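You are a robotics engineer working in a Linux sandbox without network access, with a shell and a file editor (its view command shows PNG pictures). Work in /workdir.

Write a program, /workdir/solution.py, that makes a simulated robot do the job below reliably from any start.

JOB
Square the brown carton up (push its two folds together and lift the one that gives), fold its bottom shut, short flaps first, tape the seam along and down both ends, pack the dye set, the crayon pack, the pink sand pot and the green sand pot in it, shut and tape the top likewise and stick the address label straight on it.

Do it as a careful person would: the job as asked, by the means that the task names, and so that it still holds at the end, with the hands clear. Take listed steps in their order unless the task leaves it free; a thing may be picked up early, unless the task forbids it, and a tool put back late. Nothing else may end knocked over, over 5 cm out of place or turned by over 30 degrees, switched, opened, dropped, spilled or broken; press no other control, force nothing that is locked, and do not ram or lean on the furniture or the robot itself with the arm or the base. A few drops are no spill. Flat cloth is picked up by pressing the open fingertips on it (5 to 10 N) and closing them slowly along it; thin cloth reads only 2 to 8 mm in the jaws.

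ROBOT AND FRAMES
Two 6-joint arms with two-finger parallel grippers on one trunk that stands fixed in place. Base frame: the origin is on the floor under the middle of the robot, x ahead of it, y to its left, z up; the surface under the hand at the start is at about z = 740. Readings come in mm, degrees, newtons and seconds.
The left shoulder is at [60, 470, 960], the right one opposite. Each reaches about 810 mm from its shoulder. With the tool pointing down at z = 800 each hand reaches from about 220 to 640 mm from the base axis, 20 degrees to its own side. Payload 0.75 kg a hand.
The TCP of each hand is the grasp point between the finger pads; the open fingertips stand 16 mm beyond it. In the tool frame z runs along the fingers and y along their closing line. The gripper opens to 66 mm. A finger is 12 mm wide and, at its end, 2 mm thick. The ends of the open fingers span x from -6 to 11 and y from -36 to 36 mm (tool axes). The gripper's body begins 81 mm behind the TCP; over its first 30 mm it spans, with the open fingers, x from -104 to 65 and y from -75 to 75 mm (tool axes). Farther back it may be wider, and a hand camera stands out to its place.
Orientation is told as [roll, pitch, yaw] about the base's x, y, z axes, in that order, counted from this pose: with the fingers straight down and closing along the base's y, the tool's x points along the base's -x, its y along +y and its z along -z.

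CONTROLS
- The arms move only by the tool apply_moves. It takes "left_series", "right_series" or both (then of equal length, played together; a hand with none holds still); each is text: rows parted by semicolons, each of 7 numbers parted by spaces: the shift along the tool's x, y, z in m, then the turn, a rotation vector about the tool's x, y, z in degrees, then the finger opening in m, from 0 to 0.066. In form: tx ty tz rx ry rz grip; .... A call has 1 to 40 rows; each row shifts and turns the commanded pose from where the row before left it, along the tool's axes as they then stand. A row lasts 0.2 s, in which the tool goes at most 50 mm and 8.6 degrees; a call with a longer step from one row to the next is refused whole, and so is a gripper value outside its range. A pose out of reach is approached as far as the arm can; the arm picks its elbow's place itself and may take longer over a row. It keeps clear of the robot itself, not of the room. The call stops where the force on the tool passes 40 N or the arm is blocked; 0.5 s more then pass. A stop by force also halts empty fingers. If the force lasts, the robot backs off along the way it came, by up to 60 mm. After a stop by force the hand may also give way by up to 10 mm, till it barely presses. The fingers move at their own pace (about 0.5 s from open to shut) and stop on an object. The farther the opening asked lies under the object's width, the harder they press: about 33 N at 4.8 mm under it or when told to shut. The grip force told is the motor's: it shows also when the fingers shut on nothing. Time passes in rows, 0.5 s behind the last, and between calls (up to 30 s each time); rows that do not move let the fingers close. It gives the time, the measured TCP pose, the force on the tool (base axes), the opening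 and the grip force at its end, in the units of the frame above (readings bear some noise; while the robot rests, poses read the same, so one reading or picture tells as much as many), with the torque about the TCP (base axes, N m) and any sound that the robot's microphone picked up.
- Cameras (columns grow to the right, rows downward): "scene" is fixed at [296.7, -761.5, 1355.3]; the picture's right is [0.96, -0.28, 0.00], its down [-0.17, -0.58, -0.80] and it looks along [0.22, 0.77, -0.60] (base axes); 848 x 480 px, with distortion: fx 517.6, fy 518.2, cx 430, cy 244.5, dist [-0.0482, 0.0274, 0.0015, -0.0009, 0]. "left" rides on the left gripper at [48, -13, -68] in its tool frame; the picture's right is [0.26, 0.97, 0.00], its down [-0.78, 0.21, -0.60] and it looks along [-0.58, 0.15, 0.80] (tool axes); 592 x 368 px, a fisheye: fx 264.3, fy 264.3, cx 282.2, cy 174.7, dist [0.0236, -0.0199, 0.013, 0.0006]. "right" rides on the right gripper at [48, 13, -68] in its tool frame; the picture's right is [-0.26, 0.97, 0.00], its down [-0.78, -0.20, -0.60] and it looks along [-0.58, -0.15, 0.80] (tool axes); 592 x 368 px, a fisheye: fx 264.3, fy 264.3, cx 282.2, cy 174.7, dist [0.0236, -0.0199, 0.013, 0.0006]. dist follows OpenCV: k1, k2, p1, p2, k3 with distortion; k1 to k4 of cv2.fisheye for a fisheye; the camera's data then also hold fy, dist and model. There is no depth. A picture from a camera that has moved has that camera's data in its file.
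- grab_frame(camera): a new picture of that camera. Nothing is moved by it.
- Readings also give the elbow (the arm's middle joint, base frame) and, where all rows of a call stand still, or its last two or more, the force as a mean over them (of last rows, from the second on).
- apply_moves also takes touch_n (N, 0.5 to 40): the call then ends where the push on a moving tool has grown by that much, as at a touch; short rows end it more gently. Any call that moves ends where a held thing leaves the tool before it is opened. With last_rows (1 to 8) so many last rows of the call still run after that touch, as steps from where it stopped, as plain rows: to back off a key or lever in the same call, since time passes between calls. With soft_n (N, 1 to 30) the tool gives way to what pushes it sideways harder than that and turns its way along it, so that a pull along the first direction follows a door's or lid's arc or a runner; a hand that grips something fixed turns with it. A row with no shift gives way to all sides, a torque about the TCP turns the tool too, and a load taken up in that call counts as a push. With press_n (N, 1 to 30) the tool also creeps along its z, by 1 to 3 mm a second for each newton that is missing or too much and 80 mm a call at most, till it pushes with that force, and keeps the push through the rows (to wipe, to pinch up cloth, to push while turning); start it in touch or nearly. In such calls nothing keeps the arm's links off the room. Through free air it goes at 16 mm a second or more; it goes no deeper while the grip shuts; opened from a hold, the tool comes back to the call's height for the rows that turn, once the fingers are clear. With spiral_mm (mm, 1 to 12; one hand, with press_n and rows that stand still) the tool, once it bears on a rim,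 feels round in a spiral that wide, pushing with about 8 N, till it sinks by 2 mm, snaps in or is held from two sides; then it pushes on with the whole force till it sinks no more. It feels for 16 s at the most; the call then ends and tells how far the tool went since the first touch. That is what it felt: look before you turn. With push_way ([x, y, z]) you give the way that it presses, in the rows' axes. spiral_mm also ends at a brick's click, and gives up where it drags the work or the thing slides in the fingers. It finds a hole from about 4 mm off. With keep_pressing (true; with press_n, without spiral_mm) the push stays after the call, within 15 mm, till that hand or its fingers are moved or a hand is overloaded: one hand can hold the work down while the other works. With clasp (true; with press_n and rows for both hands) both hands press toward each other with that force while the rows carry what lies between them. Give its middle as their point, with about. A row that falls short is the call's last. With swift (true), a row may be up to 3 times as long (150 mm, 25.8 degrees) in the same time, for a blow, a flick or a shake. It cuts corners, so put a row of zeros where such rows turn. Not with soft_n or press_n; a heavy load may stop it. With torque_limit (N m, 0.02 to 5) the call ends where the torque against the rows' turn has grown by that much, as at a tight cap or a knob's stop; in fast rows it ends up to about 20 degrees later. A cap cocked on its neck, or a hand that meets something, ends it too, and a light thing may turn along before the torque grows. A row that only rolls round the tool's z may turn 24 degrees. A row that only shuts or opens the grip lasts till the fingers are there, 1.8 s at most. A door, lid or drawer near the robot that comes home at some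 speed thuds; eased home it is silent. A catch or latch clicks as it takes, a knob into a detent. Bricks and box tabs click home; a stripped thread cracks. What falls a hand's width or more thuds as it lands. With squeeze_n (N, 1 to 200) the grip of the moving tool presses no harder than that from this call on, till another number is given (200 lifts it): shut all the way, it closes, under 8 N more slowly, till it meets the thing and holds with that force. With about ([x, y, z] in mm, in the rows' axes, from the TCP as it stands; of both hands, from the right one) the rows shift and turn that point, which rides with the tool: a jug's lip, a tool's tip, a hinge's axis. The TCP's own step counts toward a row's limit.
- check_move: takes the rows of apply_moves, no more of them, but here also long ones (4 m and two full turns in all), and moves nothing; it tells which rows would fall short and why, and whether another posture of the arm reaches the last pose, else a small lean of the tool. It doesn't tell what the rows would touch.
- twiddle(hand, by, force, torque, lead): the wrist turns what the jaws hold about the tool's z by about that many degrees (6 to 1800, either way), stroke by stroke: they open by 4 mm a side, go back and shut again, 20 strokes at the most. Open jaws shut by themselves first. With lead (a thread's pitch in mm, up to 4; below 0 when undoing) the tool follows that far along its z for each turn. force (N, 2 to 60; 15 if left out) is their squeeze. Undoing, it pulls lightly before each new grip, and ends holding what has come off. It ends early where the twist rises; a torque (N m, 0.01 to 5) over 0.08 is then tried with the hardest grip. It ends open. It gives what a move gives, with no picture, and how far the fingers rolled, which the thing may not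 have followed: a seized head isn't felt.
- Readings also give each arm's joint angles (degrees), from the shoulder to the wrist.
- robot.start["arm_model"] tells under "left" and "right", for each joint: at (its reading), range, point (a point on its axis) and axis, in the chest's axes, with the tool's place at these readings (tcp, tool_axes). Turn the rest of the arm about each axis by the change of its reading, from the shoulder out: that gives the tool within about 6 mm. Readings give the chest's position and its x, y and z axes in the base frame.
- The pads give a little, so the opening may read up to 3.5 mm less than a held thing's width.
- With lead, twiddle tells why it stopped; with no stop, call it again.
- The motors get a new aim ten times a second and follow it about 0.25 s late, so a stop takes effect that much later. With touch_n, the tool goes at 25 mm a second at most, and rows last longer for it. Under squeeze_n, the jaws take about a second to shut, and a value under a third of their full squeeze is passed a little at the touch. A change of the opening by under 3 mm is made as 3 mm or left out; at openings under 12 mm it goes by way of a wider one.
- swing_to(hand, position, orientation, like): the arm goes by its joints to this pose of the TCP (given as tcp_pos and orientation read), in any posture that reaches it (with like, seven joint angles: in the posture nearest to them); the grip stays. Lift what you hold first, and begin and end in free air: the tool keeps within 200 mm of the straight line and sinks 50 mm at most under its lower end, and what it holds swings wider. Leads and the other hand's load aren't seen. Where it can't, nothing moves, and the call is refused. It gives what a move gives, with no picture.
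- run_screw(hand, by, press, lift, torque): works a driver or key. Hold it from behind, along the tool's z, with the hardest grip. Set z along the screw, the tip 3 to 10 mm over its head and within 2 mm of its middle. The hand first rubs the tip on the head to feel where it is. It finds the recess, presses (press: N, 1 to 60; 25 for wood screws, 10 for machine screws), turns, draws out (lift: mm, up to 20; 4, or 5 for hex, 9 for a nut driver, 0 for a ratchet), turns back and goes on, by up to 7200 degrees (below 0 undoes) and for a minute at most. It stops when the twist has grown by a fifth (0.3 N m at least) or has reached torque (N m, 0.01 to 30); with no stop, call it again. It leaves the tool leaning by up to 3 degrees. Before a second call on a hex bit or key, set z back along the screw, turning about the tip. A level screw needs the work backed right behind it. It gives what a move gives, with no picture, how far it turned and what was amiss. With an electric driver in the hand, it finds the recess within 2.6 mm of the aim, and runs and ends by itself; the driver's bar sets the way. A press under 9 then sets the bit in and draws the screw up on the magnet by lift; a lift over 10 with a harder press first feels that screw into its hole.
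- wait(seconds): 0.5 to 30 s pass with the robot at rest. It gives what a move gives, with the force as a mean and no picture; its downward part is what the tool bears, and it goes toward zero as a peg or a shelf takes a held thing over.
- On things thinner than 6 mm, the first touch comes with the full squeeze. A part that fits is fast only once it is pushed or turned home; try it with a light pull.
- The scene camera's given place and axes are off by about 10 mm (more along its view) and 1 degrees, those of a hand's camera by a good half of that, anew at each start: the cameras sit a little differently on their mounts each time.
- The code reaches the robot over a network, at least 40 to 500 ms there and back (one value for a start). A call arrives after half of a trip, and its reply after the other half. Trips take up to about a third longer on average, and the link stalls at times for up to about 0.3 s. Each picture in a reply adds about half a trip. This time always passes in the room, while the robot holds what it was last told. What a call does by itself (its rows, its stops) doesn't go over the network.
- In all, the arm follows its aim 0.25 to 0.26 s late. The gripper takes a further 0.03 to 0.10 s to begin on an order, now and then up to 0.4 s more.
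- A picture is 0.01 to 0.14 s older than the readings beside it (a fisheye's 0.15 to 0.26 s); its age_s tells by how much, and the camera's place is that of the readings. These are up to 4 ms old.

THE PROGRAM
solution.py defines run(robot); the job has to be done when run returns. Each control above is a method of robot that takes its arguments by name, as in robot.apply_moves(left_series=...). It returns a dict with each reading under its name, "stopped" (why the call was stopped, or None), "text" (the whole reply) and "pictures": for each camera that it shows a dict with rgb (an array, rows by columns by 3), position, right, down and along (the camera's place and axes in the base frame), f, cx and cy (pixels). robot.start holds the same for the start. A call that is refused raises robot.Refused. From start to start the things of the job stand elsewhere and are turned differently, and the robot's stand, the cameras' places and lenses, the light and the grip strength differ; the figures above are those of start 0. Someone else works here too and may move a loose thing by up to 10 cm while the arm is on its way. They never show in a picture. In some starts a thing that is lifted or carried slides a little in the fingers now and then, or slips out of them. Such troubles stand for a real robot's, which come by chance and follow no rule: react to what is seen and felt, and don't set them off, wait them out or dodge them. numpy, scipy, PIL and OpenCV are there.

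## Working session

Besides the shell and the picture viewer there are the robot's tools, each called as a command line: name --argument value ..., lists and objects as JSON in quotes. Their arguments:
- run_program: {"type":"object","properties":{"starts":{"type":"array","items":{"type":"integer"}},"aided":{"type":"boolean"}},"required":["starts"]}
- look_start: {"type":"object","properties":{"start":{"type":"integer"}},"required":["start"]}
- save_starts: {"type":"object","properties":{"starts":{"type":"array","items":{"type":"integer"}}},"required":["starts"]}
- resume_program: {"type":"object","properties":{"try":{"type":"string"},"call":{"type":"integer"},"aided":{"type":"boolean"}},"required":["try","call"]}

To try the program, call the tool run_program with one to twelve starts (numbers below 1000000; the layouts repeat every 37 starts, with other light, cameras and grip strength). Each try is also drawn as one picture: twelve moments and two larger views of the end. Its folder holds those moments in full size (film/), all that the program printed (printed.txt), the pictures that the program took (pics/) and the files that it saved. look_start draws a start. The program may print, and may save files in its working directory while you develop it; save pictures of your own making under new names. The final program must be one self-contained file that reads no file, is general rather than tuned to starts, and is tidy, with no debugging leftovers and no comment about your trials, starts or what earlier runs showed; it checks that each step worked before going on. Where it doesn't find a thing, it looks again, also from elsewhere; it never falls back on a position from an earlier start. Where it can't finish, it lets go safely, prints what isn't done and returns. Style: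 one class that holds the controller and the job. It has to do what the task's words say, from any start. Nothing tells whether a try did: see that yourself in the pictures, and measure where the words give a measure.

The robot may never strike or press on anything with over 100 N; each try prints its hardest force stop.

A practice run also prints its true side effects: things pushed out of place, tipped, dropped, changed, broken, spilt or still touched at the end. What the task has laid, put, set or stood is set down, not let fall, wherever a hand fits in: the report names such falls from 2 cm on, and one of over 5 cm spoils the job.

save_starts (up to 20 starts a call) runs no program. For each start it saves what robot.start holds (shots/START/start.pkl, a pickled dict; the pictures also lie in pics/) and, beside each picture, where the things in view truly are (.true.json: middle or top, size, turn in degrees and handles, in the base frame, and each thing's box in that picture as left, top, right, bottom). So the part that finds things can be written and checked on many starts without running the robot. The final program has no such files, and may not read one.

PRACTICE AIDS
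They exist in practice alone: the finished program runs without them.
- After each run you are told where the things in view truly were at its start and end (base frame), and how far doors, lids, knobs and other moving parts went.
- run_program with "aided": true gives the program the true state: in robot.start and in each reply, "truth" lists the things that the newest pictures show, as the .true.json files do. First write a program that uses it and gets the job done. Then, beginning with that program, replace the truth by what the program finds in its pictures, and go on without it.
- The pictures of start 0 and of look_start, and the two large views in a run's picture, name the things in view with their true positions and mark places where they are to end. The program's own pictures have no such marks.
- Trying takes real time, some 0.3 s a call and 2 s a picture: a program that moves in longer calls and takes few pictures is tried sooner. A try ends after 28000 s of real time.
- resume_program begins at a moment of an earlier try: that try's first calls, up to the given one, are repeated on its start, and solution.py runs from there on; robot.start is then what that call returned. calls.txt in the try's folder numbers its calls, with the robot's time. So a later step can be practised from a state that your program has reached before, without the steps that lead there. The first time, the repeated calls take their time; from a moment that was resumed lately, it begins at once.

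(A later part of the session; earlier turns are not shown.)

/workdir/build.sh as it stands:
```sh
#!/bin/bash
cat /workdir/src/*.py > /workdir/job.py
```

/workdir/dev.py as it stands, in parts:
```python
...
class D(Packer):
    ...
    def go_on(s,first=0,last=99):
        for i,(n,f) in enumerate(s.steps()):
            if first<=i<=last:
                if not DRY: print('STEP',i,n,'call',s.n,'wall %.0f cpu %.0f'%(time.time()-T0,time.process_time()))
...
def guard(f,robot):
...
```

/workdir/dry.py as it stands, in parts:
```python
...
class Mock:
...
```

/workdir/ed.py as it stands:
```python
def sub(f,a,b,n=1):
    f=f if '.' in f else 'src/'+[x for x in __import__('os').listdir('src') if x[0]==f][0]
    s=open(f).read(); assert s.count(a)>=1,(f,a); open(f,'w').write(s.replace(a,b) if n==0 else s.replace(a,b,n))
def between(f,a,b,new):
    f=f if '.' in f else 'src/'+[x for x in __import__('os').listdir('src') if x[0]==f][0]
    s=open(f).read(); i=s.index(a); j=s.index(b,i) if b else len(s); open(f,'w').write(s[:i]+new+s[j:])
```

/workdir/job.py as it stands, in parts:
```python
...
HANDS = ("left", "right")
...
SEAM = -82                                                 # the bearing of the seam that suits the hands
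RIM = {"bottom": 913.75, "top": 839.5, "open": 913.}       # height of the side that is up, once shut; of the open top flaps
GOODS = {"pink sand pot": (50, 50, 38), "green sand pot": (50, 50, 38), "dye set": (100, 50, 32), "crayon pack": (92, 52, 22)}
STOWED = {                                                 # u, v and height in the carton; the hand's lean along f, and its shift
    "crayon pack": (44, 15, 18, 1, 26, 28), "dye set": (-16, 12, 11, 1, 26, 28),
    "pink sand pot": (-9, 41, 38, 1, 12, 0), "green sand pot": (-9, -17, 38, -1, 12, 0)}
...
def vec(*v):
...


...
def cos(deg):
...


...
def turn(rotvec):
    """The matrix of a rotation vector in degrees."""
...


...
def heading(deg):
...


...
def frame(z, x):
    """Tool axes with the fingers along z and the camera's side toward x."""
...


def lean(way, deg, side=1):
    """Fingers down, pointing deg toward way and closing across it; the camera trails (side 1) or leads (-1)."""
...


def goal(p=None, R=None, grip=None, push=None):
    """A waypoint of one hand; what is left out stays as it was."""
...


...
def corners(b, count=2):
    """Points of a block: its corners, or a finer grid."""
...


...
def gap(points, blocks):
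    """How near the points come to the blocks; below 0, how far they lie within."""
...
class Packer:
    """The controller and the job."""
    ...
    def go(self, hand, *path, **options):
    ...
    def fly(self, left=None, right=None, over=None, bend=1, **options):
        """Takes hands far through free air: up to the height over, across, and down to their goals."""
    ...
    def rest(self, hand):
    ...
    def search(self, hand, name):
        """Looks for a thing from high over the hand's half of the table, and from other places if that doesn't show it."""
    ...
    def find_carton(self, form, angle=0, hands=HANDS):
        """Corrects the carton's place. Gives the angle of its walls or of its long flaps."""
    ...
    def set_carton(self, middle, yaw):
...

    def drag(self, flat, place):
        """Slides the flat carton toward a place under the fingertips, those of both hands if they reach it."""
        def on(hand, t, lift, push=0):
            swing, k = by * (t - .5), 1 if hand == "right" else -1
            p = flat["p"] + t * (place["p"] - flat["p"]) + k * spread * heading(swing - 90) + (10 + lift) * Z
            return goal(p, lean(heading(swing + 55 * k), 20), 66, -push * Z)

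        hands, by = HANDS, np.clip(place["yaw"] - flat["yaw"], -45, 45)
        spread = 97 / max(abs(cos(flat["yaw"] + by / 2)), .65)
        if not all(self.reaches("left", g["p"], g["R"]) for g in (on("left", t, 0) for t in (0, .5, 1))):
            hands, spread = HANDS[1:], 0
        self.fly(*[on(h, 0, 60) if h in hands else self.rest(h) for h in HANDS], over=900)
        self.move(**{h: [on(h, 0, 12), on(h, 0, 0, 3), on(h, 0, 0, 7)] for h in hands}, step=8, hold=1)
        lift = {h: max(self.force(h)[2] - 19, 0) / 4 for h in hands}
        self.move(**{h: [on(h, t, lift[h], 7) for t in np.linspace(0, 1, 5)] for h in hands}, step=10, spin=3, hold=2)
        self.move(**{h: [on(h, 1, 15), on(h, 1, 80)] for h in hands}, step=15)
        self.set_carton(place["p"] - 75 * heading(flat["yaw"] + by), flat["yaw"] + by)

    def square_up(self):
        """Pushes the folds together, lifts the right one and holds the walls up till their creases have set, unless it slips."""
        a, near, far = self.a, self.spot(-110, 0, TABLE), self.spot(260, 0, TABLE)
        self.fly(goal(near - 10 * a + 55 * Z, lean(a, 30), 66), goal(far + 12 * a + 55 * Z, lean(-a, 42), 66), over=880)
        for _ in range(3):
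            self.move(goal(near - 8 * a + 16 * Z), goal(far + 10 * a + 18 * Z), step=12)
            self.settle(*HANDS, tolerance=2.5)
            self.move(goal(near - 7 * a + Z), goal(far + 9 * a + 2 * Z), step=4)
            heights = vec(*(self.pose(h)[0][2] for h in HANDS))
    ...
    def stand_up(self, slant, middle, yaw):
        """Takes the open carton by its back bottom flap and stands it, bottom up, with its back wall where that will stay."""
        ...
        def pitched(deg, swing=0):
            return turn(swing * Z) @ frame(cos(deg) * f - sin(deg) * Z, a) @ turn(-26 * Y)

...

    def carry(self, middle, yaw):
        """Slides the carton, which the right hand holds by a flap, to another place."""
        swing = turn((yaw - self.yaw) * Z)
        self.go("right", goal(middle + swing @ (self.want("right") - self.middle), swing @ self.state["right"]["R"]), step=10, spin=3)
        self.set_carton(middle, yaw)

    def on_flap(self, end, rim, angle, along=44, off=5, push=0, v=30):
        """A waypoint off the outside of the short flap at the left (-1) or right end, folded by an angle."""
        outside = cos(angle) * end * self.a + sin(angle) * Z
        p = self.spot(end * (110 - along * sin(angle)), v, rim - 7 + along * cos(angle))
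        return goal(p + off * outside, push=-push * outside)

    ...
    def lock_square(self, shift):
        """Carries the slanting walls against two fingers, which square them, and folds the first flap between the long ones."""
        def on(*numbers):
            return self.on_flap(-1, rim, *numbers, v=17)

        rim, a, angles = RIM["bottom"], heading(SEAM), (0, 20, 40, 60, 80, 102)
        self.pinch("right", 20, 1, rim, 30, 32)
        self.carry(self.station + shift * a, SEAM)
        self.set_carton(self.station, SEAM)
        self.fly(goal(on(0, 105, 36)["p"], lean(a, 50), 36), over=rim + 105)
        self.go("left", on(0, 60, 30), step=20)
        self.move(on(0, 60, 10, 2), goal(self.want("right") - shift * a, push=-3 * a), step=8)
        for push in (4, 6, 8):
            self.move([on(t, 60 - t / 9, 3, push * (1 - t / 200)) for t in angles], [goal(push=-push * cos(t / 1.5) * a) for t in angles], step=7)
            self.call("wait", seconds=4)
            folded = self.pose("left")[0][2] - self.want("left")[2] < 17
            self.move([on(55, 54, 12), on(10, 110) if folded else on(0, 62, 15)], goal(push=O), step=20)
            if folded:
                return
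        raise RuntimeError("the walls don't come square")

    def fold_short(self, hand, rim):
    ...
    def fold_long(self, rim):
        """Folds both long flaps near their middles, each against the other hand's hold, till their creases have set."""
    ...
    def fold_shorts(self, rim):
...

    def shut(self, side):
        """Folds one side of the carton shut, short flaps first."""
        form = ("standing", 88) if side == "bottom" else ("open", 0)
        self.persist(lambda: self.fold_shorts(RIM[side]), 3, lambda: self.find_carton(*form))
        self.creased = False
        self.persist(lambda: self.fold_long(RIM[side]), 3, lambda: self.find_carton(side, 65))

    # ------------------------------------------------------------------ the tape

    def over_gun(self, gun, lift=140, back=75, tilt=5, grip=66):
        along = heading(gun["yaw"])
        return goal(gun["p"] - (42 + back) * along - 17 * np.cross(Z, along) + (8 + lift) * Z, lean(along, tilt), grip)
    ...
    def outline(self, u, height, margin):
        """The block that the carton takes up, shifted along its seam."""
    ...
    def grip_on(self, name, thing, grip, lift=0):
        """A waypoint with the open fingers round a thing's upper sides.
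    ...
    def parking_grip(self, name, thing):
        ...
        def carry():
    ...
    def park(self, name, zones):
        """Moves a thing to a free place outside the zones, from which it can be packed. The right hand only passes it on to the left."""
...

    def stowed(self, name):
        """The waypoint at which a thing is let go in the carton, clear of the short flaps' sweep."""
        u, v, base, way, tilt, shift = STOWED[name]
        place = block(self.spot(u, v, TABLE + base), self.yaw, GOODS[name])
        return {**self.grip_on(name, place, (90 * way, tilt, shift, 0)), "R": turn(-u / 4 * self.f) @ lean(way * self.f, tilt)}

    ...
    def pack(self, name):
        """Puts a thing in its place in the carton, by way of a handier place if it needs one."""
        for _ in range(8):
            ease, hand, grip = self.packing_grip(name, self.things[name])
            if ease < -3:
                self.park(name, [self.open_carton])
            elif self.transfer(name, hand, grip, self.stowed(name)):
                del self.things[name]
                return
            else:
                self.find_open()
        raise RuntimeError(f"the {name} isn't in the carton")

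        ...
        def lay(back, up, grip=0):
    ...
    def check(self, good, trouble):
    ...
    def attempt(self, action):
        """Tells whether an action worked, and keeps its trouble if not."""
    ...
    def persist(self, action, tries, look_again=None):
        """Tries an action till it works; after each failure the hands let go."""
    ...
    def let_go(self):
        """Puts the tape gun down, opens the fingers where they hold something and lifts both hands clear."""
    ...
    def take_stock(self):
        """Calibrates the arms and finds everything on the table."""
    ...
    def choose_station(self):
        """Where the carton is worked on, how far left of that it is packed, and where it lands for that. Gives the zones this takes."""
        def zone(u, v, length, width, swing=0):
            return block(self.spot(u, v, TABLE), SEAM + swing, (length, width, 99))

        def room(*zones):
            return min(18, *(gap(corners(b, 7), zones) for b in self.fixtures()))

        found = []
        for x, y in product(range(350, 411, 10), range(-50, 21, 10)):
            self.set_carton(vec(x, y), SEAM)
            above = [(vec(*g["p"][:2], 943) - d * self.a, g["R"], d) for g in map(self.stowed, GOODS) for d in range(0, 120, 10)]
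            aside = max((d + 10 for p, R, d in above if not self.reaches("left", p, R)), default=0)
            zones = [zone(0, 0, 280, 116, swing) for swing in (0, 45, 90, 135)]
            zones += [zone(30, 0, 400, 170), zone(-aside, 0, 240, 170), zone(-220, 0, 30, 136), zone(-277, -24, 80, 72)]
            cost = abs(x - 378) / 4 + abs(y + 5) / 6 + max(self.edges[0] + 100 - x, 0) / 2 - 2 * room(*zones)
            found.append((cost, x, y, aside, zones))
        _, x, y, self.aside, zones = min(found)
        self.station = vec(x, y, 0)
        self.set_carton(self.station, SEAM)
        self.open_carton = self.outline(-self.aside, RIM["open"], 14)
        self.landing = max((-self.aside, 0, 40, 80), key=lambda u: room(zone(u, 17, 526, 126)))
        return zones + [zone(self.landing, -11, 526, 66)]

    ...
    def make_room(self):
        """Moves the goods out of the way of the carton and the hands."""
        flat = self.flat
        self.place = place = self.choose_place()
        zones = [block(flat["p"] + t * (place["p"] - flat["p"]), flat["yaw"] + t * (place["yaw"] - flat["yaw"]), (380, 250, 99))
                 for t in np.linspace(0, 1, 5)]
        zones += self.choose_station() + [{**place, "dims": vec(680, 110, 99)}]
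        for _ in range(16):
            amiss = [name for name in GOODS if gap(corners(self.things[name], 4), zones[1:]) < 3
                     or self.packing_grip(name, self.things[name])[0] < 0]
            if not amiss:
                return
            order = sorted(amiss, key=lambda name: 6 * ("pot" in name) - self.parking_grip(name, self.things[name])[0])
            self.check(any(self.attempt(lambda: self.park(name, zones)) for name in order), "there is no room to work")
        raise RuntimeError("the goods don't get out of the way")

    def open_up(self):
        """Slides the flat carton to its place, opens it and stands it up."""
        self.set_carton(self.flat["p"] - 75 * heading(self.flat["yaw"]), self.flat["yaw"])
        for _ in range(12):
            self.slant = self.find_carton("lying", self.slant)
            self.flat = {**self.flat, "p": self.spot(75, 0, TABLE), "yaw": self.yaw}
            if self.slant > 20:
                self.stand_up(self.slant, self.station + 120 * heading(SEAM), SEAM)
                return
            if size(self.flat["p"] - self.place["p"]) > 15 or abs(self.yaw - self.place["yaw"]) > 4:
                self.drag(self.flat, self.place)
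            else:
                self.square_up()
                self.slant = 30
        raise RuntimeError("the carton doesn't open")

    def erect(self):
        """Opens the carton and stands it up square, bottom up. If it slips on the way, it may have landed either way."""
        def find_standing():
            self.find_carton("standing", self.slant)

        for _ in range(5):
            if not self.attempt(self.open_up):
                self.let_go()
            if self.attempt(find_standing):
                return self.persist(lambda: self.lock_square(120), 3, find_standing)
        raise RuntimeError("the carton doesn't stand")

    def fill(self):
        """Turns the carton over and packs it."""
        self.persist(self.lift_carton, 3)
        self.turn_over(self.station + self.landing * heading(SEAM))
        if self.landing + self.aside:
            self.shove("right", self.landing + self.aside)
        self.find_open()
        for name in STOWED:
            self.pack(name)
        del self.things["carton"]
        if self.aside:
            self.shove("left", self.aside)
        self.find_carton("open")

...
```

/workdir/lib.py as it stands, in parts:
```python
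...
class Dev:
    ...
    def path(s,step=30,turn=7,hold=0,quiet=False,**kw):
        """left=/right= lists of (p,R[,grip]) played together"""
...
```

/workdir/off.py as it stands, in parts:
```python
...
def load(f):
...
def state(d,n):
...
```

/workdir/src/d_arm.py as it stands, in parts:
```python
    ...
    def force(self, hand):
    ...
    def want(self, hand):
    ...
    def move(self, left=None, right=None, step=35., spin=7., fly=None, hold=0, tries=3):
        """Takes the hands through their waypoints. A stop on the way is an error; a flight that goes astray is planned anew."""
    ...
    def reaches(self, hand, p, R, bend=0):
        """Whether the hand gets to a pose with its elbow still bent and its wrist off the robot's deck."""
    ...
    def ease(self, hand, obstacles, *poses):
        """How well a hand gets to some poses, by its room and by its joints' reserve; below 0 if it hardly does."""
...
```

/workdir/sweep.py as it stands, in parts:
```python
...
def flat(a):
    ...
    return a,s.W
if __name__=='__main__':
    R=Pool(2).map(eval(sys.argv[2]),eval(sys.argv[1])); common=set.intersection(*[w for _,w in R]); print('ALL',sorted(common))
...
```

```bash
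cd /workdir && export OMP_NUM_THREADS=1 && cp -r src src_089 && cat > e1.py <<'E'
from ed import *
between('g','    def drag(self, flat, place):','    def square_up','''    def slide(self, hands, on):
        """Presses the fingertips on a thing and slides it; on(hand, t, lift) is a hand's waypoint at the share t of the way."""
        def pressed(hand, t, lift, push):
            return {**on(hand, t, lift), "push": -push * Z}

        self.fly(*[on(h, 0, 60) if h in hands else self.rest(h) for h in HANDS], over=950)
        self.move(**{h: [on(h, 0, 12), pressed(h, 0, 0, 3), pressed(h, 0, 0, 7)] for h in hands}, step=8, hold=1)
        lift = {h: max(self.force(h)[2] - 19, 0) / 4 for h in hands}
        self.move(**{h: [pressed(h, t, lift[h], 7) for t in np.linspace(0, 1, 5)] for h in hands}, step=10, spin=3, hold=2)
        self.move(**{h: [pressed(h, 1, 15, 0), on(h, 1, 80)] for h in hands}, step=15)

    def drag(self, flat, place):
        """Slides the flat carton toward a place, with both hands if they reach it."""
        def on(hand, t, lift):
            swing, k = by * (t - .5), 1 if hand == "right" else -1
            p = flat["p"] + t * (place["p"] - flat["p"]) + k * spread * heading(swing - 90) + (10 + lift) * Z
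            return goal(p, lean(heading(swing + 55 * k), 20), 66)

        hands, by = HANDS, np.clip(place["yaw"] - flat["yaw"], -45, 45)
        spread = 97 / max(abs(cos(flat["yaw"] + by / 2)), .65)
        if not all(self.reaches("left", g["p"], g["R"]) for g in (on("left", t, 0) for t in (0, .5, 1))):
            hands, spread = HANDS[1:], 0
        self.slide(hands, on)
        self.set_carton(place["p"] - 75 * heading(flat["yaw"] + by), flat["yaw"] + by)

''')
sub('g','@ turn(-26 * Y)','@ turn(-18 * Y)')
between('g','    def carry(self, middle, yaw):','    def on_flap','''    def carry(self, middle, yaw):
        """Slides the carton, which the right hand holds by a flap, to another place, and sets that flap upright."""
        swing, held = turn((yaw - self.yaw) * Z), self.want("right") - self.middle
        self.set_carton(middle, yaw)
        x, _, z = (swing @ self.state["right"]["R"]).T @ (np.eye(3) - np.outer(self.f, self.f))
        self.go("right", goal(middle + swing @ held, frame(z, x)), step=10, spin=3)

''')
sub('g','''            if folded:
                return
''','''            if folded:
                self.slant = 88
                return
''')
between('g','    def shut(self, side):',None,'''    def shut(self, side):
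        """Folds one side of the carton shut, short flaps first."""
        def shorts():
            if side == "bottom":
                self.lock_square(120)
            self.fold_shorts(RIM[side])

        self.persist(shorts, 5, self.find_standing if side == "bottom" else lambda: self.find_carton("open"))
        self.creased = False
        self.persist(lambda: self.fold_long(RIM[side]), 3, lambda: self.find_carton(side, 65))
''')
between('j','    def erect(self):','    def fill','''    def find_standing(self):
        self.slant = self.find_carton("standing", self.slant)

    def erect(self):
        """Opens the carton and stands it up, bottom up. If it slips on the way, it may have landed either way."""
        for _ in range(5):
            if not self.attempt(self.open_up):
                self.let_go()
            if self.attempt(self.find_standing):
                return
        raise RuntimeError("the carton doesn't stand")

''')
sub('j','self.stand_up(self.slant, self.station + 120 * heading(SEAM), SEAM)','self.stand_up(self.slant, np.minimum(self.station, 385) + 120 * heading(SEAM), SEAM)')
sub('j','''            order = sorted(amiss, key=lambda name: 6 * ("pot" in name) - self.parking_grip(name, self.things[name])[0])
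            self.check(any(self.attempt(lambda: self.park(name, zones)) for name in order), "there is no room to work")
''','''            self.clear(sorted(amiss, key=lambda name: 6 * ("pot" in name) - self.parking_grip(name, self.things[name])[0]), zones)
''')
sub('i','''    def stowed(self, name):''','''    def tug(self, name):
        """Slides a thing that no hand gets round into the open, under the shut fingertips."""
        def on(shift, end, angle, t, lift):
            p = thing["p"] + end * heading(thing["yaw"]) + t * shift + (thing["dims"][2] - 3 + lift) * Z
            return goal(p, lean(heading(angle), 20), 0)

        thing, others, found = self.things[name], self.others(name), []
        for shift in (70 * heading(angle) for angle in range(0, 360, 30)):
            way = np.vstack([corners(thing, 4) + t * shift for t in (.3, .6, 1)])
            ease, *hold = max((self.ease(hand, others, *[on(shift, end, angle, *at) for at in ((0, 60), (0, 0), (1, 0))]) - abs(end) / 20, hand, end, angle)
                              for hand, end, angle in product(HANDS, (0,) if "pot" in name else (-36, 0, 36), range(0, 360, 20)))
            room = min(gap(way, others), self.edges[1] - way[:, 1].max(), way[:, 0].min() - self.edges[0], 15)
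            found.append((min(ease, 2 * room) + self.parking_grip(name, {**thing, "p": thing["p"] + shift})[0] / 5, len(found), shift, *hold))
        worth, _, shift, hand, *hold = max(found)
        self.check(worth > -25, f"the {name} is out of reach")
        self.slide([hand], lambda _, t, lift: on(shift, *hold, t, lift))
        self.search(hand, name)

    def clear(self, names, zones):
        """Parks the first of some things that allows it; if none does, slides one to where it may."""
        self.check(any(self.attempt(lambda: self.park(name, zones)) for name in names)
                   or any(self.attempt(lambda: self.tug(name)) for name in names), "there is no room to work")

    def stowed(self, name):''')
sub('i','self.park(name, [self.open_carton])','self.clear([name], [self.open_carton])')
E
python3 e1.py; bash build.sh; cat > t.py <<'E'
import os; os.environ['DRY']='1'
from sweep import *
s=D(Mock('089_start29/114'),('089_start29',114)); s.check=lambda g,t:print('CHECK',t) if not g else None
s.search=lambda h,n:None
os.environ['Q']='1'; t=time.time(); print(s.things['dye set'],s.things['feeder'])
o=s.slide
def sl(hands,on): print(hands,on(0,0,0),on(0,1,0)['p']); o(hands,on)
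s.slide=sl
s.tug('dye set'); print(time.time()-t)
E
python3 t.py
```

```text
{'p': array([589.,  26., 740.]), 'yaw': np.float64(-70.0), 'dims': array([100.,  50.,  32.]), 'lie': (0, 0, 29)} {'p': array([576.5, 194.2, 740. ]), 'yaw': np.float64(-89.5), 'dims': array([120., 118.,  74.])}
['left'] {'p': array([576.7,  59.8, 769. ]), 'R': array([[-0.7,  0.6,  0.3],
       [ 0.6,  0.8, -0.2],
       [-0.3,  0. , -0.9]]), 'grip': 0} [506.7  59.8 769. ]
   slide:789 1 [ 53  20  63  -6 107  12] [ 23  -2 100  -2  77  24]
   slide:789 12 [38 59 37  1 64 -2] [ 24  -1 100  -2  77  24]
   slide:790 9 [38 63 41  1 56 -2]
   slide:792 9 [43 49 68 -1 43  4]
   slide:793 7 [43 42 65 -1 53  3]
1.0797595977783203
```

```bash
cd /workdir && export OMP_NUM_THREADS=1 && cat > solution.py <<'E'
import sys; sys.path.insert(0,'/workdir')
from dev import *
def run(robot): guard(lambda robot: D(robot,('089_start29',115)).go_on(1,1),robot)
E
sed -n 113,117p runs/089_start29/calls.txt; time DRY=1 JIT=1 python3 plan.py 3 11 13 4 10 31 21 26 0 12 2 | cut -c1-250
```

```text
113 222.2 s apply_moves
114 224.7 s apply_moves
115 225.0 s grab_frame
116 225.8 s grab_frame
117 226.2 s grab_frame
11 PLACE [ 379. -254.  -57.] -> [ 400. -200.  -83.] STATION [350. -50.   0.] 50 80 parks 5 8s HN 0@sweep
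13 PLACE [ 339.7 -160.   -91. ] -> [ 400. -120.  -83.] STATION [350. -50.   0.] 50 80 parks 3 6s HN 0@sweep; right DECK@stand_up; right SINGULAR@slide
4 PLACE [ 488. -203.   13.] -> [ 380. -180.  -83.] STATION [350. -50.   0.] 50 -50 parks 3 7s HN 0@sweep; right DECK@stand_up; right SINGULAR@slide
10 PLACE [ 347.3 -293.   -89. ] -> [ 380. -180.  -83.] STATION [350. -50.   0.] 50 -50 parks 4 7s HN 0@sweep; right DECK@stand_up; right SINGULAR@slide
31 PLACE [ 510. -200.  -90.] -> [ 440. -160.  -90.] STATION [410. -10.   0.] 50 -50 parks 3 5s HN 0@sweep
21 PLACE [ 524.5 -283.7  -85. ] -> [ 440. -180.  -90.] STATION [380. -10.   0.] 30 -30 parks 3 33s FAIL@make_room goods; HN 0@sweep
26 PLACE [ 491.5 -347.   -64. ] -> [ 440. -120.  -90.] STATION [380. -10.   0.] 30 -30 parks 3 5s HN 0@sweep
0 PLACE [ 445.9 -213.8 -104. ] -> [ 440. -140.  -90.] STATION [380. -10.   0.] 30 -30 parks 3 5s HN 0@sweep
12 PLACE [ 391. -266.  -83.] -> [ 420. -180.  -83.] STATION [380. -40.   0.] 60 -60 parks 5 8s HN 0@sweep
2 PLACE [ 429.3 -267.5 -110. ] -> [ 420. -180.  -83.] STATION [370. -50.   0.] 60 -60 parks 5 8s HN 0@sweep
real	0m52.321s
user	1m32.131s
sys	0m0.098s
```

resume_program --try "089_start29" --call 115 --aided true

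```text
start 29: the program ran to its end; ended at 303 s after 40 calls; force stops 0; side effects: none; picture: runs/090_start29/film.png
truly, at the start (base frame, mm): brown carton middle [410.0, -75.0, 742.0], turned -90.0 degrees; dye set middle [587.0, 20.0, 756.0], turned 109.0 degrees; brown carton inside top [368.0, -75.0, 818.0], turned -90.0 degrees; crayon pack middle [451.0, 151.0, 751.0], turned 112.0 degrees; sand pot middle [357.0, 195.0, 759.0], turned -26.0 degrees; sand pot middle [303.0, 110.0, 759.0], turned -174.0 degrees; address label middle [555.0, 190.0, 815.0], turned -90.0 degrees; brown carton left bottom flap middle [328.0, -40.0, 748.0], turned to 0.0 degrees (shut 90.0, open 0.0); brown carton front bottom flap middle [324.0, -75.0, 742.0], turned to 0.0 degrees (shut 90.0, open 0.0); brown carton left wall middle [410.0, -40.0, 748.0], turned to 2.0 degrees (shut 90.0, open 0.0); brown carton back bottom flap middle [324.0, -225.0, 751.0], turned to 0.0 degrees (shut 90.0, open 0.0); brown carton back wall middle [410.0, -225.0, 751.0], turned to 178.0 degrees (shut 90.0, open 0.0); brown carton left top flap middle [492.0, -40.0, 748.0], turned to 0.0 degrees (shut 90.0, open 0.0); brown carton front top flap middle [496.0, -75.0, 742.0], turned to 0.0 degrees (shut 90.0, open 0.0); brown carton right bottom flap middle [328.0, -260.0, 744.0], turned to -0.0 degrees (shut 90.0, open 0.0); brown carton right wall middle [410.0, -260.0, 744.0], turned to 2.0 degrees (shut 90.0, open 0.0)
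truly, at the end (base frame, mm): dye set middle [657.0, 451.0, 756.0], turned 178.0 degrees; brown carton inside top [368.0, -75.0, 818.0], turned -90.0 degrees; address label middle [555.0, 190.0, 815.0], turned -90.0 degrees; brown carton right wall middle [410.0, -260.0, 744.0], turned to 2.0 degrees (shut 90.0, open 0.0); brown carton back wall middle [410.0, -225.0, 751.0], turned to 178.0 degrees (shut 90.0, open 0.0); brown carton right bottom flap middle [328.0, -260.0, 744.0], turned to -0.0 degrees (shut 90.0, open 0.0); brown carton right top flap middle [493.0, -260.0, 744.0], turned to -0.0 degrees (shut 90.0, open 0.0); brown carton back bottom flap middle [324.0, -225.0, 751.0], turned to 0.0 degrees (shut 90.0, open 0.0); red tape gun middle [444.0, -496.0, 769.0], turned 10.0 degrees; brown carton back top flap middle [496.0, -225.0, 751.0], turned to 0.0 degrees (shut 90.0, open 0.0); label feeder middle [581.0, 190.0, 777.0], turned -90.0 degrees; brown carton front bottom flap middle [324.0, -75.0, 742.0], turned to 0.0 degrees (shut 90.0, open 0.0); brown carton front top flap middle [496.0, -75.0, 742.0], turned to 0.0 degrees (shut 90.0, open 0.0); brown carton left wall middle [410.0, -40.0, 748.0], turned to 2.0 degrees (shut 90.0, open 0.0); brown carton left bottom flap middle [328.0, -40.0, 748.0], turned to 0.0 degrees (shut 90.0, open 0.0); brown carton left top flap middle [492.0, -40.0, 748.0], turned to 0.0 degrees (shut 90.0, open 0.0)
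truly, parts that move: brown carton left bottom flap turns from 90 (shut) to 0 (open) degrees: 0 at the start, 0 to 0 on the way, 0 at the end; brown carton front bottom flap turns from 90 (shut) to 0 (open) degrees: 0 at the start, 0 to 0 on the way, 0 at the end; brown carton left wall turns from 90 (shut) to 0 (open) degrees: 2 at the start, 2 to 2 on the way, 2 at the end; brown carton back bottom flap turns from 90 (shut) to 0 (open) degrees: 0 at the start, 0 to 0 on the way, 0 at the end; brown carton back wall turns from 90 (shut) to 0 (open) degrees: 178 at the start, 178 to 178 on the way, 178 at the end; brown carton left top flap turns from 90 (shut) to 0 (open) degrees: 0 at the start, 0 to 0 on the way, 0 at the end; brown carton front top flap turns from 90 (shut) to 0 (open) degrees: 0 at the start, 0 to 0 on the way, 0 at the end; brown carton right bottom flap turns from 90 (shut) to 0 (open) degrees: -0 at the start, -0 to -0 on the way, -0 at the end
```

```bash
cd /workdir && export OMP_NUM_THREADS=1; grep -v -E "search|bring|hover" runs/090_start29/log.txt | cut -c1-140 | head -30; cat > t.py <<'E'
import os; os.environ['DRY']='1'
from sweep import *
s=D(Mock('21')); s.W=set(); s.take_stock(); s.check=lambda g,t:(None if g or not('room' in t or 'no hand' in t) else Packer.check(s,g,t))
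print({k:(v['p'][:2],round(v['yaw'])) for k,v in s.things.items()},s.edges)
s.pic=lambda c:0
n=[0]
def tug(name):
    print('TUG',name); raise SystemExit
s.tug=tug
s.make_room()
E
python3 t.py 2>&1 | cut -c1-400 | tail -12; grep -E "PARKED|PLACE|STATION|EDGES" runs/087_start21/log.txt | cut -c1-100
```

```text
STEP 1 making room call 115 wall 277 cpu 0
PLACE [ 408. -149.  -90.] -> [420. -80. -83.]
STATION [380. -10.   0.] 30 -30
   SEEN dye set [609.   61.  -66.5] err [-4.   5.   0.5] 0.66
PARKED dye set [589.  26.] [609.  61.]
TROUBLE 119 no hand gets at the dye set ['park:90', 'park:1352']
[121|236] slide:789 l 562,115,952 e 4,3,2 g66 F4 r 401,-330,998 e 1,-0,-2 g66 F2  
[122|240] slide:789 l 597,95,829 e 2,1,0 g0 F3 r 401,-330,997 e 1,-0,-3 g66 F1  
[123|242] slide:790 l 596,94,774 e 1,0,5 g0 F17  
[124|246] slide:792 l 545,70,774 e 11,11,5 g0 F11  
[125|248] slide:793 l 534,58,850 e -0,-1,1 g0 F4  
   SEEN dye set [567.5  42.5 -44. ] err [-3.5  3.5  0. ] 0.79
   SEEN dye set [567.5  42.5 -44.5] err [-3.5  3.5 -0.5] 0.63
[142|278] carry:1320 l 567,44,752 e -0,2,-3 g66 F9  
[143|280] carry:1323 l 569,42,754 e 2,-0,-1 g51 F4  
[144|282] carry:1324 l 569,45,814 e 1,2,-1 g51 F5  
   GRIP dye set [0.8] 0.75
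[149|292] set_down:448 l 651,454,756 e 1,1,1 g50 F10  
[150|294] transfer:1339 l 650,453,754 e 0,0,-1 g62 F6  
[151|296] transfer:1340 l 652,455,868 e 2,2,3 g62 F4  
PARKED dye set [567.5  42.5] [650. 453.]
[152|297] let_go:1551 l 652,455,869 e 2,2,4 g66 F5 r 399,-330,994 e -1,-0,-6 g66 F0  
[153|299] let_go:1552 l 650,455,906 e 0,2,1 g66 F4 r 400,-330,1042 e 0,0,2 g66 F4  
[154|300] let_go:1553 l 651,453,1024 e 1,0,4 g66 F3 r 400,-330,1043 e 0,0,3 g66 F4  
[155|303] let_go:1553 l 400,330,995 e 0,0,-5 g66 F2 r 399,-330,1000 e -1,-0,-0 g66 F4  
END call 155
{'pink sand pot': (array([325.,  76.]), 178), 'green sand pot': (array([406., 101.]), 51), 'dye set': (array([365., -55.]), -81), 'crayon pack': (array([513.,  53.]), -37), 'label': (array([634., 127.]), -88), 'tape gun': (array([ 500., -646.]), 10), 'feeder': (array([660. , 127.9]), -88)} [275. 350.]
PLACE [ 524.5 -283.7  -85. ] -> [ 440. -180.  -90.]
STATION [380. -10.   0.] 30 -30
PARKED dye set [365. -55.] [480. 288.]
PARKED crayon pack [513.  53.] [620. 288.]
PARKED pink sand pot [325.  76.] [500. 208.]
TROUBLE 40 there is no room for the green sand pot ['park:90', 'park:1367']
TUG green sand pot
EDGES [275. 395.] ERR {'left': array([ 0.6,  0.2, -0.1,  0.9, -2.9,  1.9,  5.9,  0.3, -6.4,  0.3,  0
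PLACE [ 524. -296.  -85.] -> [ 440. -180.  -90.]
STATION [380. -10.   0.] 30
PARKED dye set [367.5 -60. ] [500. 333.]
PARKED crayon pack [518.5  47. ] [480. 233.]
PARKED pink sand pot [329.   72.5] [360. 333.]
PARKED green sand pot [411.5  96.5] [600. 293.]
```

```bash
cd /workdir && export OMP_NUM_THREADS=1 && cat > e1.py <<'E'
from ed import *
sub('j','zones += [zone(30, 0, 400, 170), zone(-aside, 0, 240, 170), zone(-220, 0, 30, 136), zone(-277, -24, 80, 72)]','zones += [zone(30, 0, 400, 170), zone(-aside, 0, 240, 170), zone(-277, -24, 76, 68)]')
sub('j','- 2 * room(*zones)','- 2 * room(*zones, zone(-220, 0, 30, 136))')
E
python3 e1.py; bash build.sh; python3 - <<'E'
import glob,pickle,shutil,re
best={}
for f in sorted(glob.glob('runs/08[5-9]_start*/lay.pkl')):
    n=int(re.search(r'start(\d+)',f).group(1))%37; best[n]=f
for n,f in sorted(best.items()):
    t,e=pickle.load(open(f,'rb')); o=pickle.load(open(f'lay/{n}.pkl','rb'))[1]
    if 'flat carton' in t and 'tape gun' in t:
        t.pop('feeder',None); g=t['tape gun']['p']; e2=(round((g[0]-444)/50)*50+225,round((g[1]+546)/50)*50+450); print(n,f[5:8],e,e2,end=' | ')
        import numpy as np
        pickle.dump((t,np.array(e if f[5:8]>='087' else e2,float)),open(f'lay/{n}.pkl','wb'))
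print(sorted(set(range(37))-set(best)))
E
cat > t3.py <<'E'
import os,sys; os.environ['DRY']='1'
from sweep import *
def one(a):
    i,k=a; rg=np.random.default_rng(i*100+k)
    s=D(Mock(str(i))); s.W=set(); s.take_stock(); s.check=lambda g,t:(None if g or not('room' in t or 'no hand' in t) else Packer.check(s,g,t))
    s.edges=s.edges+rg.choice([-5,0,5],2)
    for n in GOODS: s.things[n]['p']=s.things[n]['p']+vec(*rg.uniform(-4,4,2),0)
    if k:
        n=list(GOODS)[k%4]
        for _ in range(100):
            b={**s.things[n],'p':s.things[n]['p']+rg.uniform(30,100)*heading(rg.uniform(0,360))}; P=corners(b,4)
            if gap(P,s.others(n)+[s.flat])>15 and P[:,0].min()>s.edges[0]+5 and P[:,1].max()<s.edges[1]-5: s.things[n]=b; break
    s.pic=lambda c:0; s.transfer=lambda *a:True; s.fly=s.go=s.move=lambda *a,**k:None
    def tug(name): raise ZeroDivisionError(name)
    s.tug=tug; o=io.StringIO(); r=''
    with contextlib.redirect_stdout(o):
        try:
            s.make_room(); s.set_carton(s.station-s.aside*heading(SEAM),SEAM); s.things['carton']=s.open_carton=s.outline(0,913,5); n1=o.getvalue().count('PARKED')
            for n in STOWED: s.pack(n)
        except Exception as e: r=repr(e)+' '+[l for l in ['']+o.getvalue().split('\n') if 'TROUBLE' in l or not l][-2 if o.getvalue().endswith('\n') else -1][:60]
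    return a,r,o.getvalue().count('PARKED')
if __name__=='__main__':
    R=Pool(2).map(one,list(product(eval(sys.argv[1]),eval(sys.argv[2]))),1)
    for a,r,n in R:
        if r: print(a,r,n)
    print(np.bincount([n for _,_,n in R]))
E
time python3 t3.py "range(37)" "range(5)"
```

```text
0 089 [275. 450.] (275, 450) | 1 086 [225. 450.] (225, 450) | 2 087 [230. 395.] (225, 400) | 3 089 [230. 345.] (225, 350) | 5 086 [275. 495.] (275, 500) | 6 089 [275. 450.] (275, 450) | 7 085 [225. 550.] (225, 550) | 8 086 [230. 445.] (225, 450) | 9 086 [235. 500.] (225, 500) | 10 086 [175. 400.] (175, 400) | 11 089 [150. 400.] (175, 400) | 12 085 [180. 395.] (175, 400) | 13 087 [225. 445.] (225, 450) | 14 087 [280. 390.] (275, 400) | 15 089 [275. 535.] (275, 550) | 16 087 [225. 500.] (225, 500) | 17 086 [235. 445.] (225, 450) | 18 087 [185. 395.] (175, 400) | 19 087 [230. 400.] (225, 400) | 20 089 [225. 445.] (225, 450) | 21 087 [275. 395.] (275, 400) | 22 085 [235. 440.] (225, 450) | 23 087 [230. 440.] (225, 450) | 24 087 [180. 395.] (175, 400) | 25 087 [195. 345.] (175, 350) | 27 087 [225. 450.] (225, 450) | 28 087 [230. 440.] (225, 450) | 29 089 [225. 495.] (225, 500) | 30 089 [280. 350.] (275, 350) | 31 089 [325. 445.] (325, 450) | 32 089 [225. 445.] (225, 450) | 35 089 [225. 445.] (225, 450) | 36 089 [220. 450.] (225, 450) | [4, 26, 33, 34]
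(3, 4) ZeroDivisionError('green sand pot') TROUBLE 0 there is no room for the green sand pot ['park:90' 3
(12, 3) ZeroDivisionError('crayon pack') TROUBLE 0 no hand gets at the crayon pack ['park:90', 'park: 3
(26, 0) ZeroDivisionError('green sand pot') TROUBLE 0 there is no room for the green sand pot ['park:90' 2
(26, 1) ZeroDivisionError('green sand pot') TROUBLE 0 no hand gets at the green sand pot ['park:90', 'pa 2
(26, 3) ZeroDivisionError('green sand pot') TROUBLE 0 there is no room for the green sand pot ['park:90' 2
[ 0  0 14 66 73 32]
real	6m7.236s
user	12m4.944s
sys	0m0.226s
```

```bash
cd /workdir && export OMP_NUM_THREADS=1 && grep -h -E "EDGES|SEEN tape gun|PARKED" runs/08*_start26/log.txt | cut -c1-70 | head -12;  DRY=1 python3 plan.py 1 26 3 30 25 33 12 | cut -c1-250
```

```text
   SEEN tape gun [ 500.  -612.   -65.5] err [  6.   34.  -75.5] 0.20
EDGES [275. 340.] ERR {'left': array([ 1. ,  0.1,  0. , -0.4, -2.1, -1
PARKED dye set [358.  -26.5] [460. 278.]
PARKED crayon pack [500.  27.] [600. 278.]
PARKED green sand pot [603.   52.5] [580. 118.]
   NOT SEEN tape gun 0.09
   SEEN tape gun [ 485.5 -650.5    8. ] err [-8.5 -4.5 -2. ] 0.78
   SEEN tape gun [ 487. -654.    8.] err [-7. -8. -2.] 0.64
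   SEEN tape gun [ 467.5 -653.     8. ] err [-19.5  -5.    0. ] 0.65
   SEEN tape gun [ 480.5 -651.5    8. ] err [-6.5 -3.5  0. ] 0.68
PARKED dye set [451. 207.] [480. 278.]
   SEEN tape gun [ 477. -653.    8.] err [-9. -4.  0.] 0.67
26 PLACE [ 491.5 -347.   -64. ] -> [ 440. -120.  -90.] STATION [380. -10.   0.] 30 -30 parks 3 4s 
3 PLACE [ 474.5 -323.5  -67.5] -> [ 420. -180.  -90.] STATION [380. -10.   0.] 30 -30 parks 4 5s 
30 PLACE [ 477.5 -311.   -84.5] -> [ 420. -180.  -90.] STATION [380. -10.   0.] 30 -30 parks 3 4s 
25 PLACE [ 474. -288.  -56.] -> [ 400. -180.  -83.] STATION [350. -50.   0.] 50 -50 parks 4 5s 
33 PLACE [ 549.5 -300.5  -55.5] -> [ 420. -180.  -83.] STATION [370. -10.   0.] 20 -20 parks 4 5s 
12 PLACE [ 391.  -266.   -83.5] -> [ 420. -180.  -83.] STATION [380. -40.   0.] 60 -60 parks 5 6s 
```

View /workdir/v/a.png

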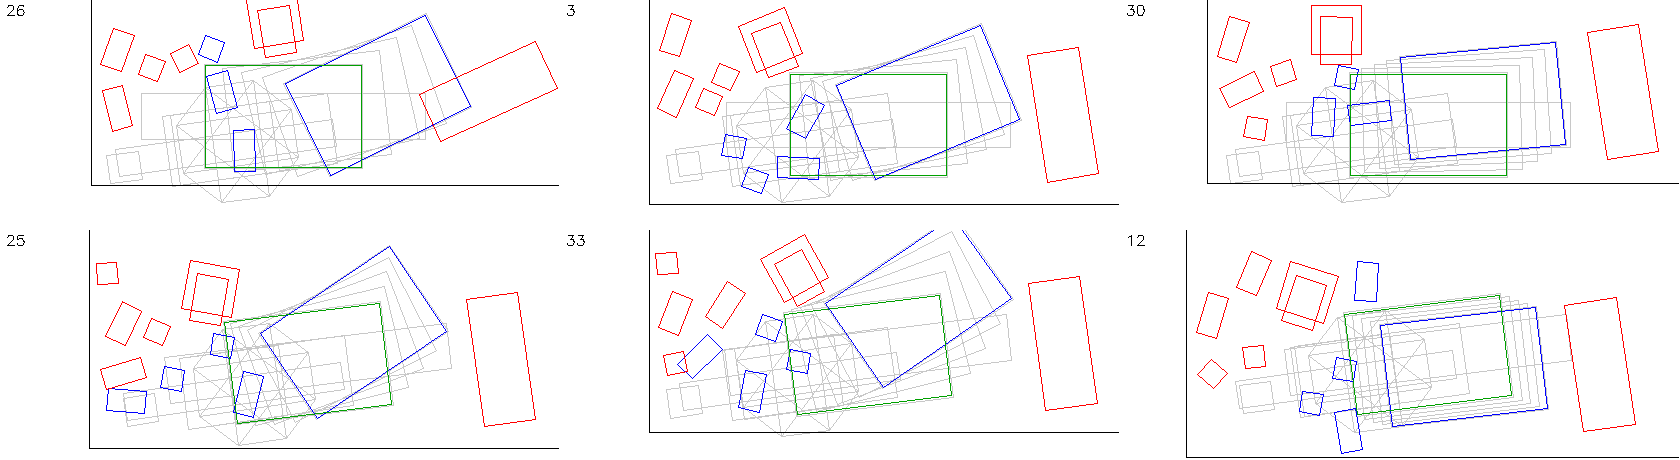

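```bash
cd /workdir && export OMP_NUM_THREADS=1 && python3 - <<'E'
import pickle,numpy as np
t,e=pickle.load(open('lay/26.pkl','rb')); t['tape gun']['p']=np.array([494.,-646,740]); t['tape gun']['yaw']=10.; pickle.dump((t,np.array([275.,345])),open('lay/26.pkl','wb'))
E
cat > t4.py <<'E'
import os,sys; os.environ['DRY']='1'
import t3
from t3 import *
op=Packer.park
def park(self,name,zones):
    try: op(self,name,zones)
    except RuntimeError as e:
        L=e.__traceback__.tb_next.tb_frame.f_locals
        P=lambda *a:print(*a,file=sys.stderr)
        P(e,L['ease'],L['hand'],L['grip'],len(L.get('found',[])),{k:tuple(np.int32(v['p'][:2]).tolist()) for k,v in self.things.items()})
        if 'found' in L:
            R=[]
            for c,i,place in sorted(L['found'])[::-1]:
                R.append((round(self.ease(L['hand'],L['others'],self.grip_on(name,place,L['grip']),self.grip_on(name,place,L['grip'],65))),round(L['handy'](place)),*np.int32(place['p'][:2]).tolist()))
            P(sorted(R)[::-1][:14])
        raise
Packer.park=park
for a in ((26,0),(26,3),(3,4),(26,1),(12,3)): print(t3.one(a))
E
python3 t4.py 2>&1 | cut -c1-420
```

```text
there is no room for the green sand pot -99 left (260, 18, 0, 0) 11 {'pink sand pot': (580, 183), 'green sand pot': (287, 89), 'dye set': (480, 243), 'crayon pack': (600, 283), 'tape gun': (444, -647), 'label': (600, 45), 'feeder': (624, 54)}
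[(-2, 17, 400, 303), (-99, -99, 680, 223), (-99, -99, 680, 223), (-99, -99, 680, 203), (-99, -99, 680, 203), (-99, -99, 680, 203), (-99, -99, 680, 183), (-99, -99, 680, 183), (-99, -99, 680, 183), (-99, -99, 660, 203), (-99, -99, 660, 183)]
no hand gets at the green sand pot -99.1 left (340, 18, 0, 0) 0 {'pink sand pot': (556, 196), 'green sand pot': (635, 19), 'dye set': (475, 278), 'crayon pack': (615, 278), 'tape gun': (494, -646), 'label': (645, -105), 'feeder': (670, -100)}
no hand gets at the crayon pack -99.1 left (180, 18, 0, 0) 0 {'pink sand pot': (415, 233), 'green sand pot': (375, 333), 'dye set': (515, 333), 'crayon pack': (630, -10), 'tape gun': (396, -592), 'label': (545, 118), 'feeder': (569, 110)}
((26, 0), '', 3)
((26, 3), '', 3)
((3, 4), "ZeroDivisionError('green sand pot') TROUBLE 0 there is no room for the green sand pot ['park:6',", 3)
((26, 1), "ZeroDivisionError('green sand pot') TROUBLE 0 no hand gets at the green sand pot ['park:6', 'par", 2)
((12, 3), "ZeroDivisionError('crayon pack') TROUBLE 0 no hand gets at the crayon pack ['park:6', 'park:1", 3)
```

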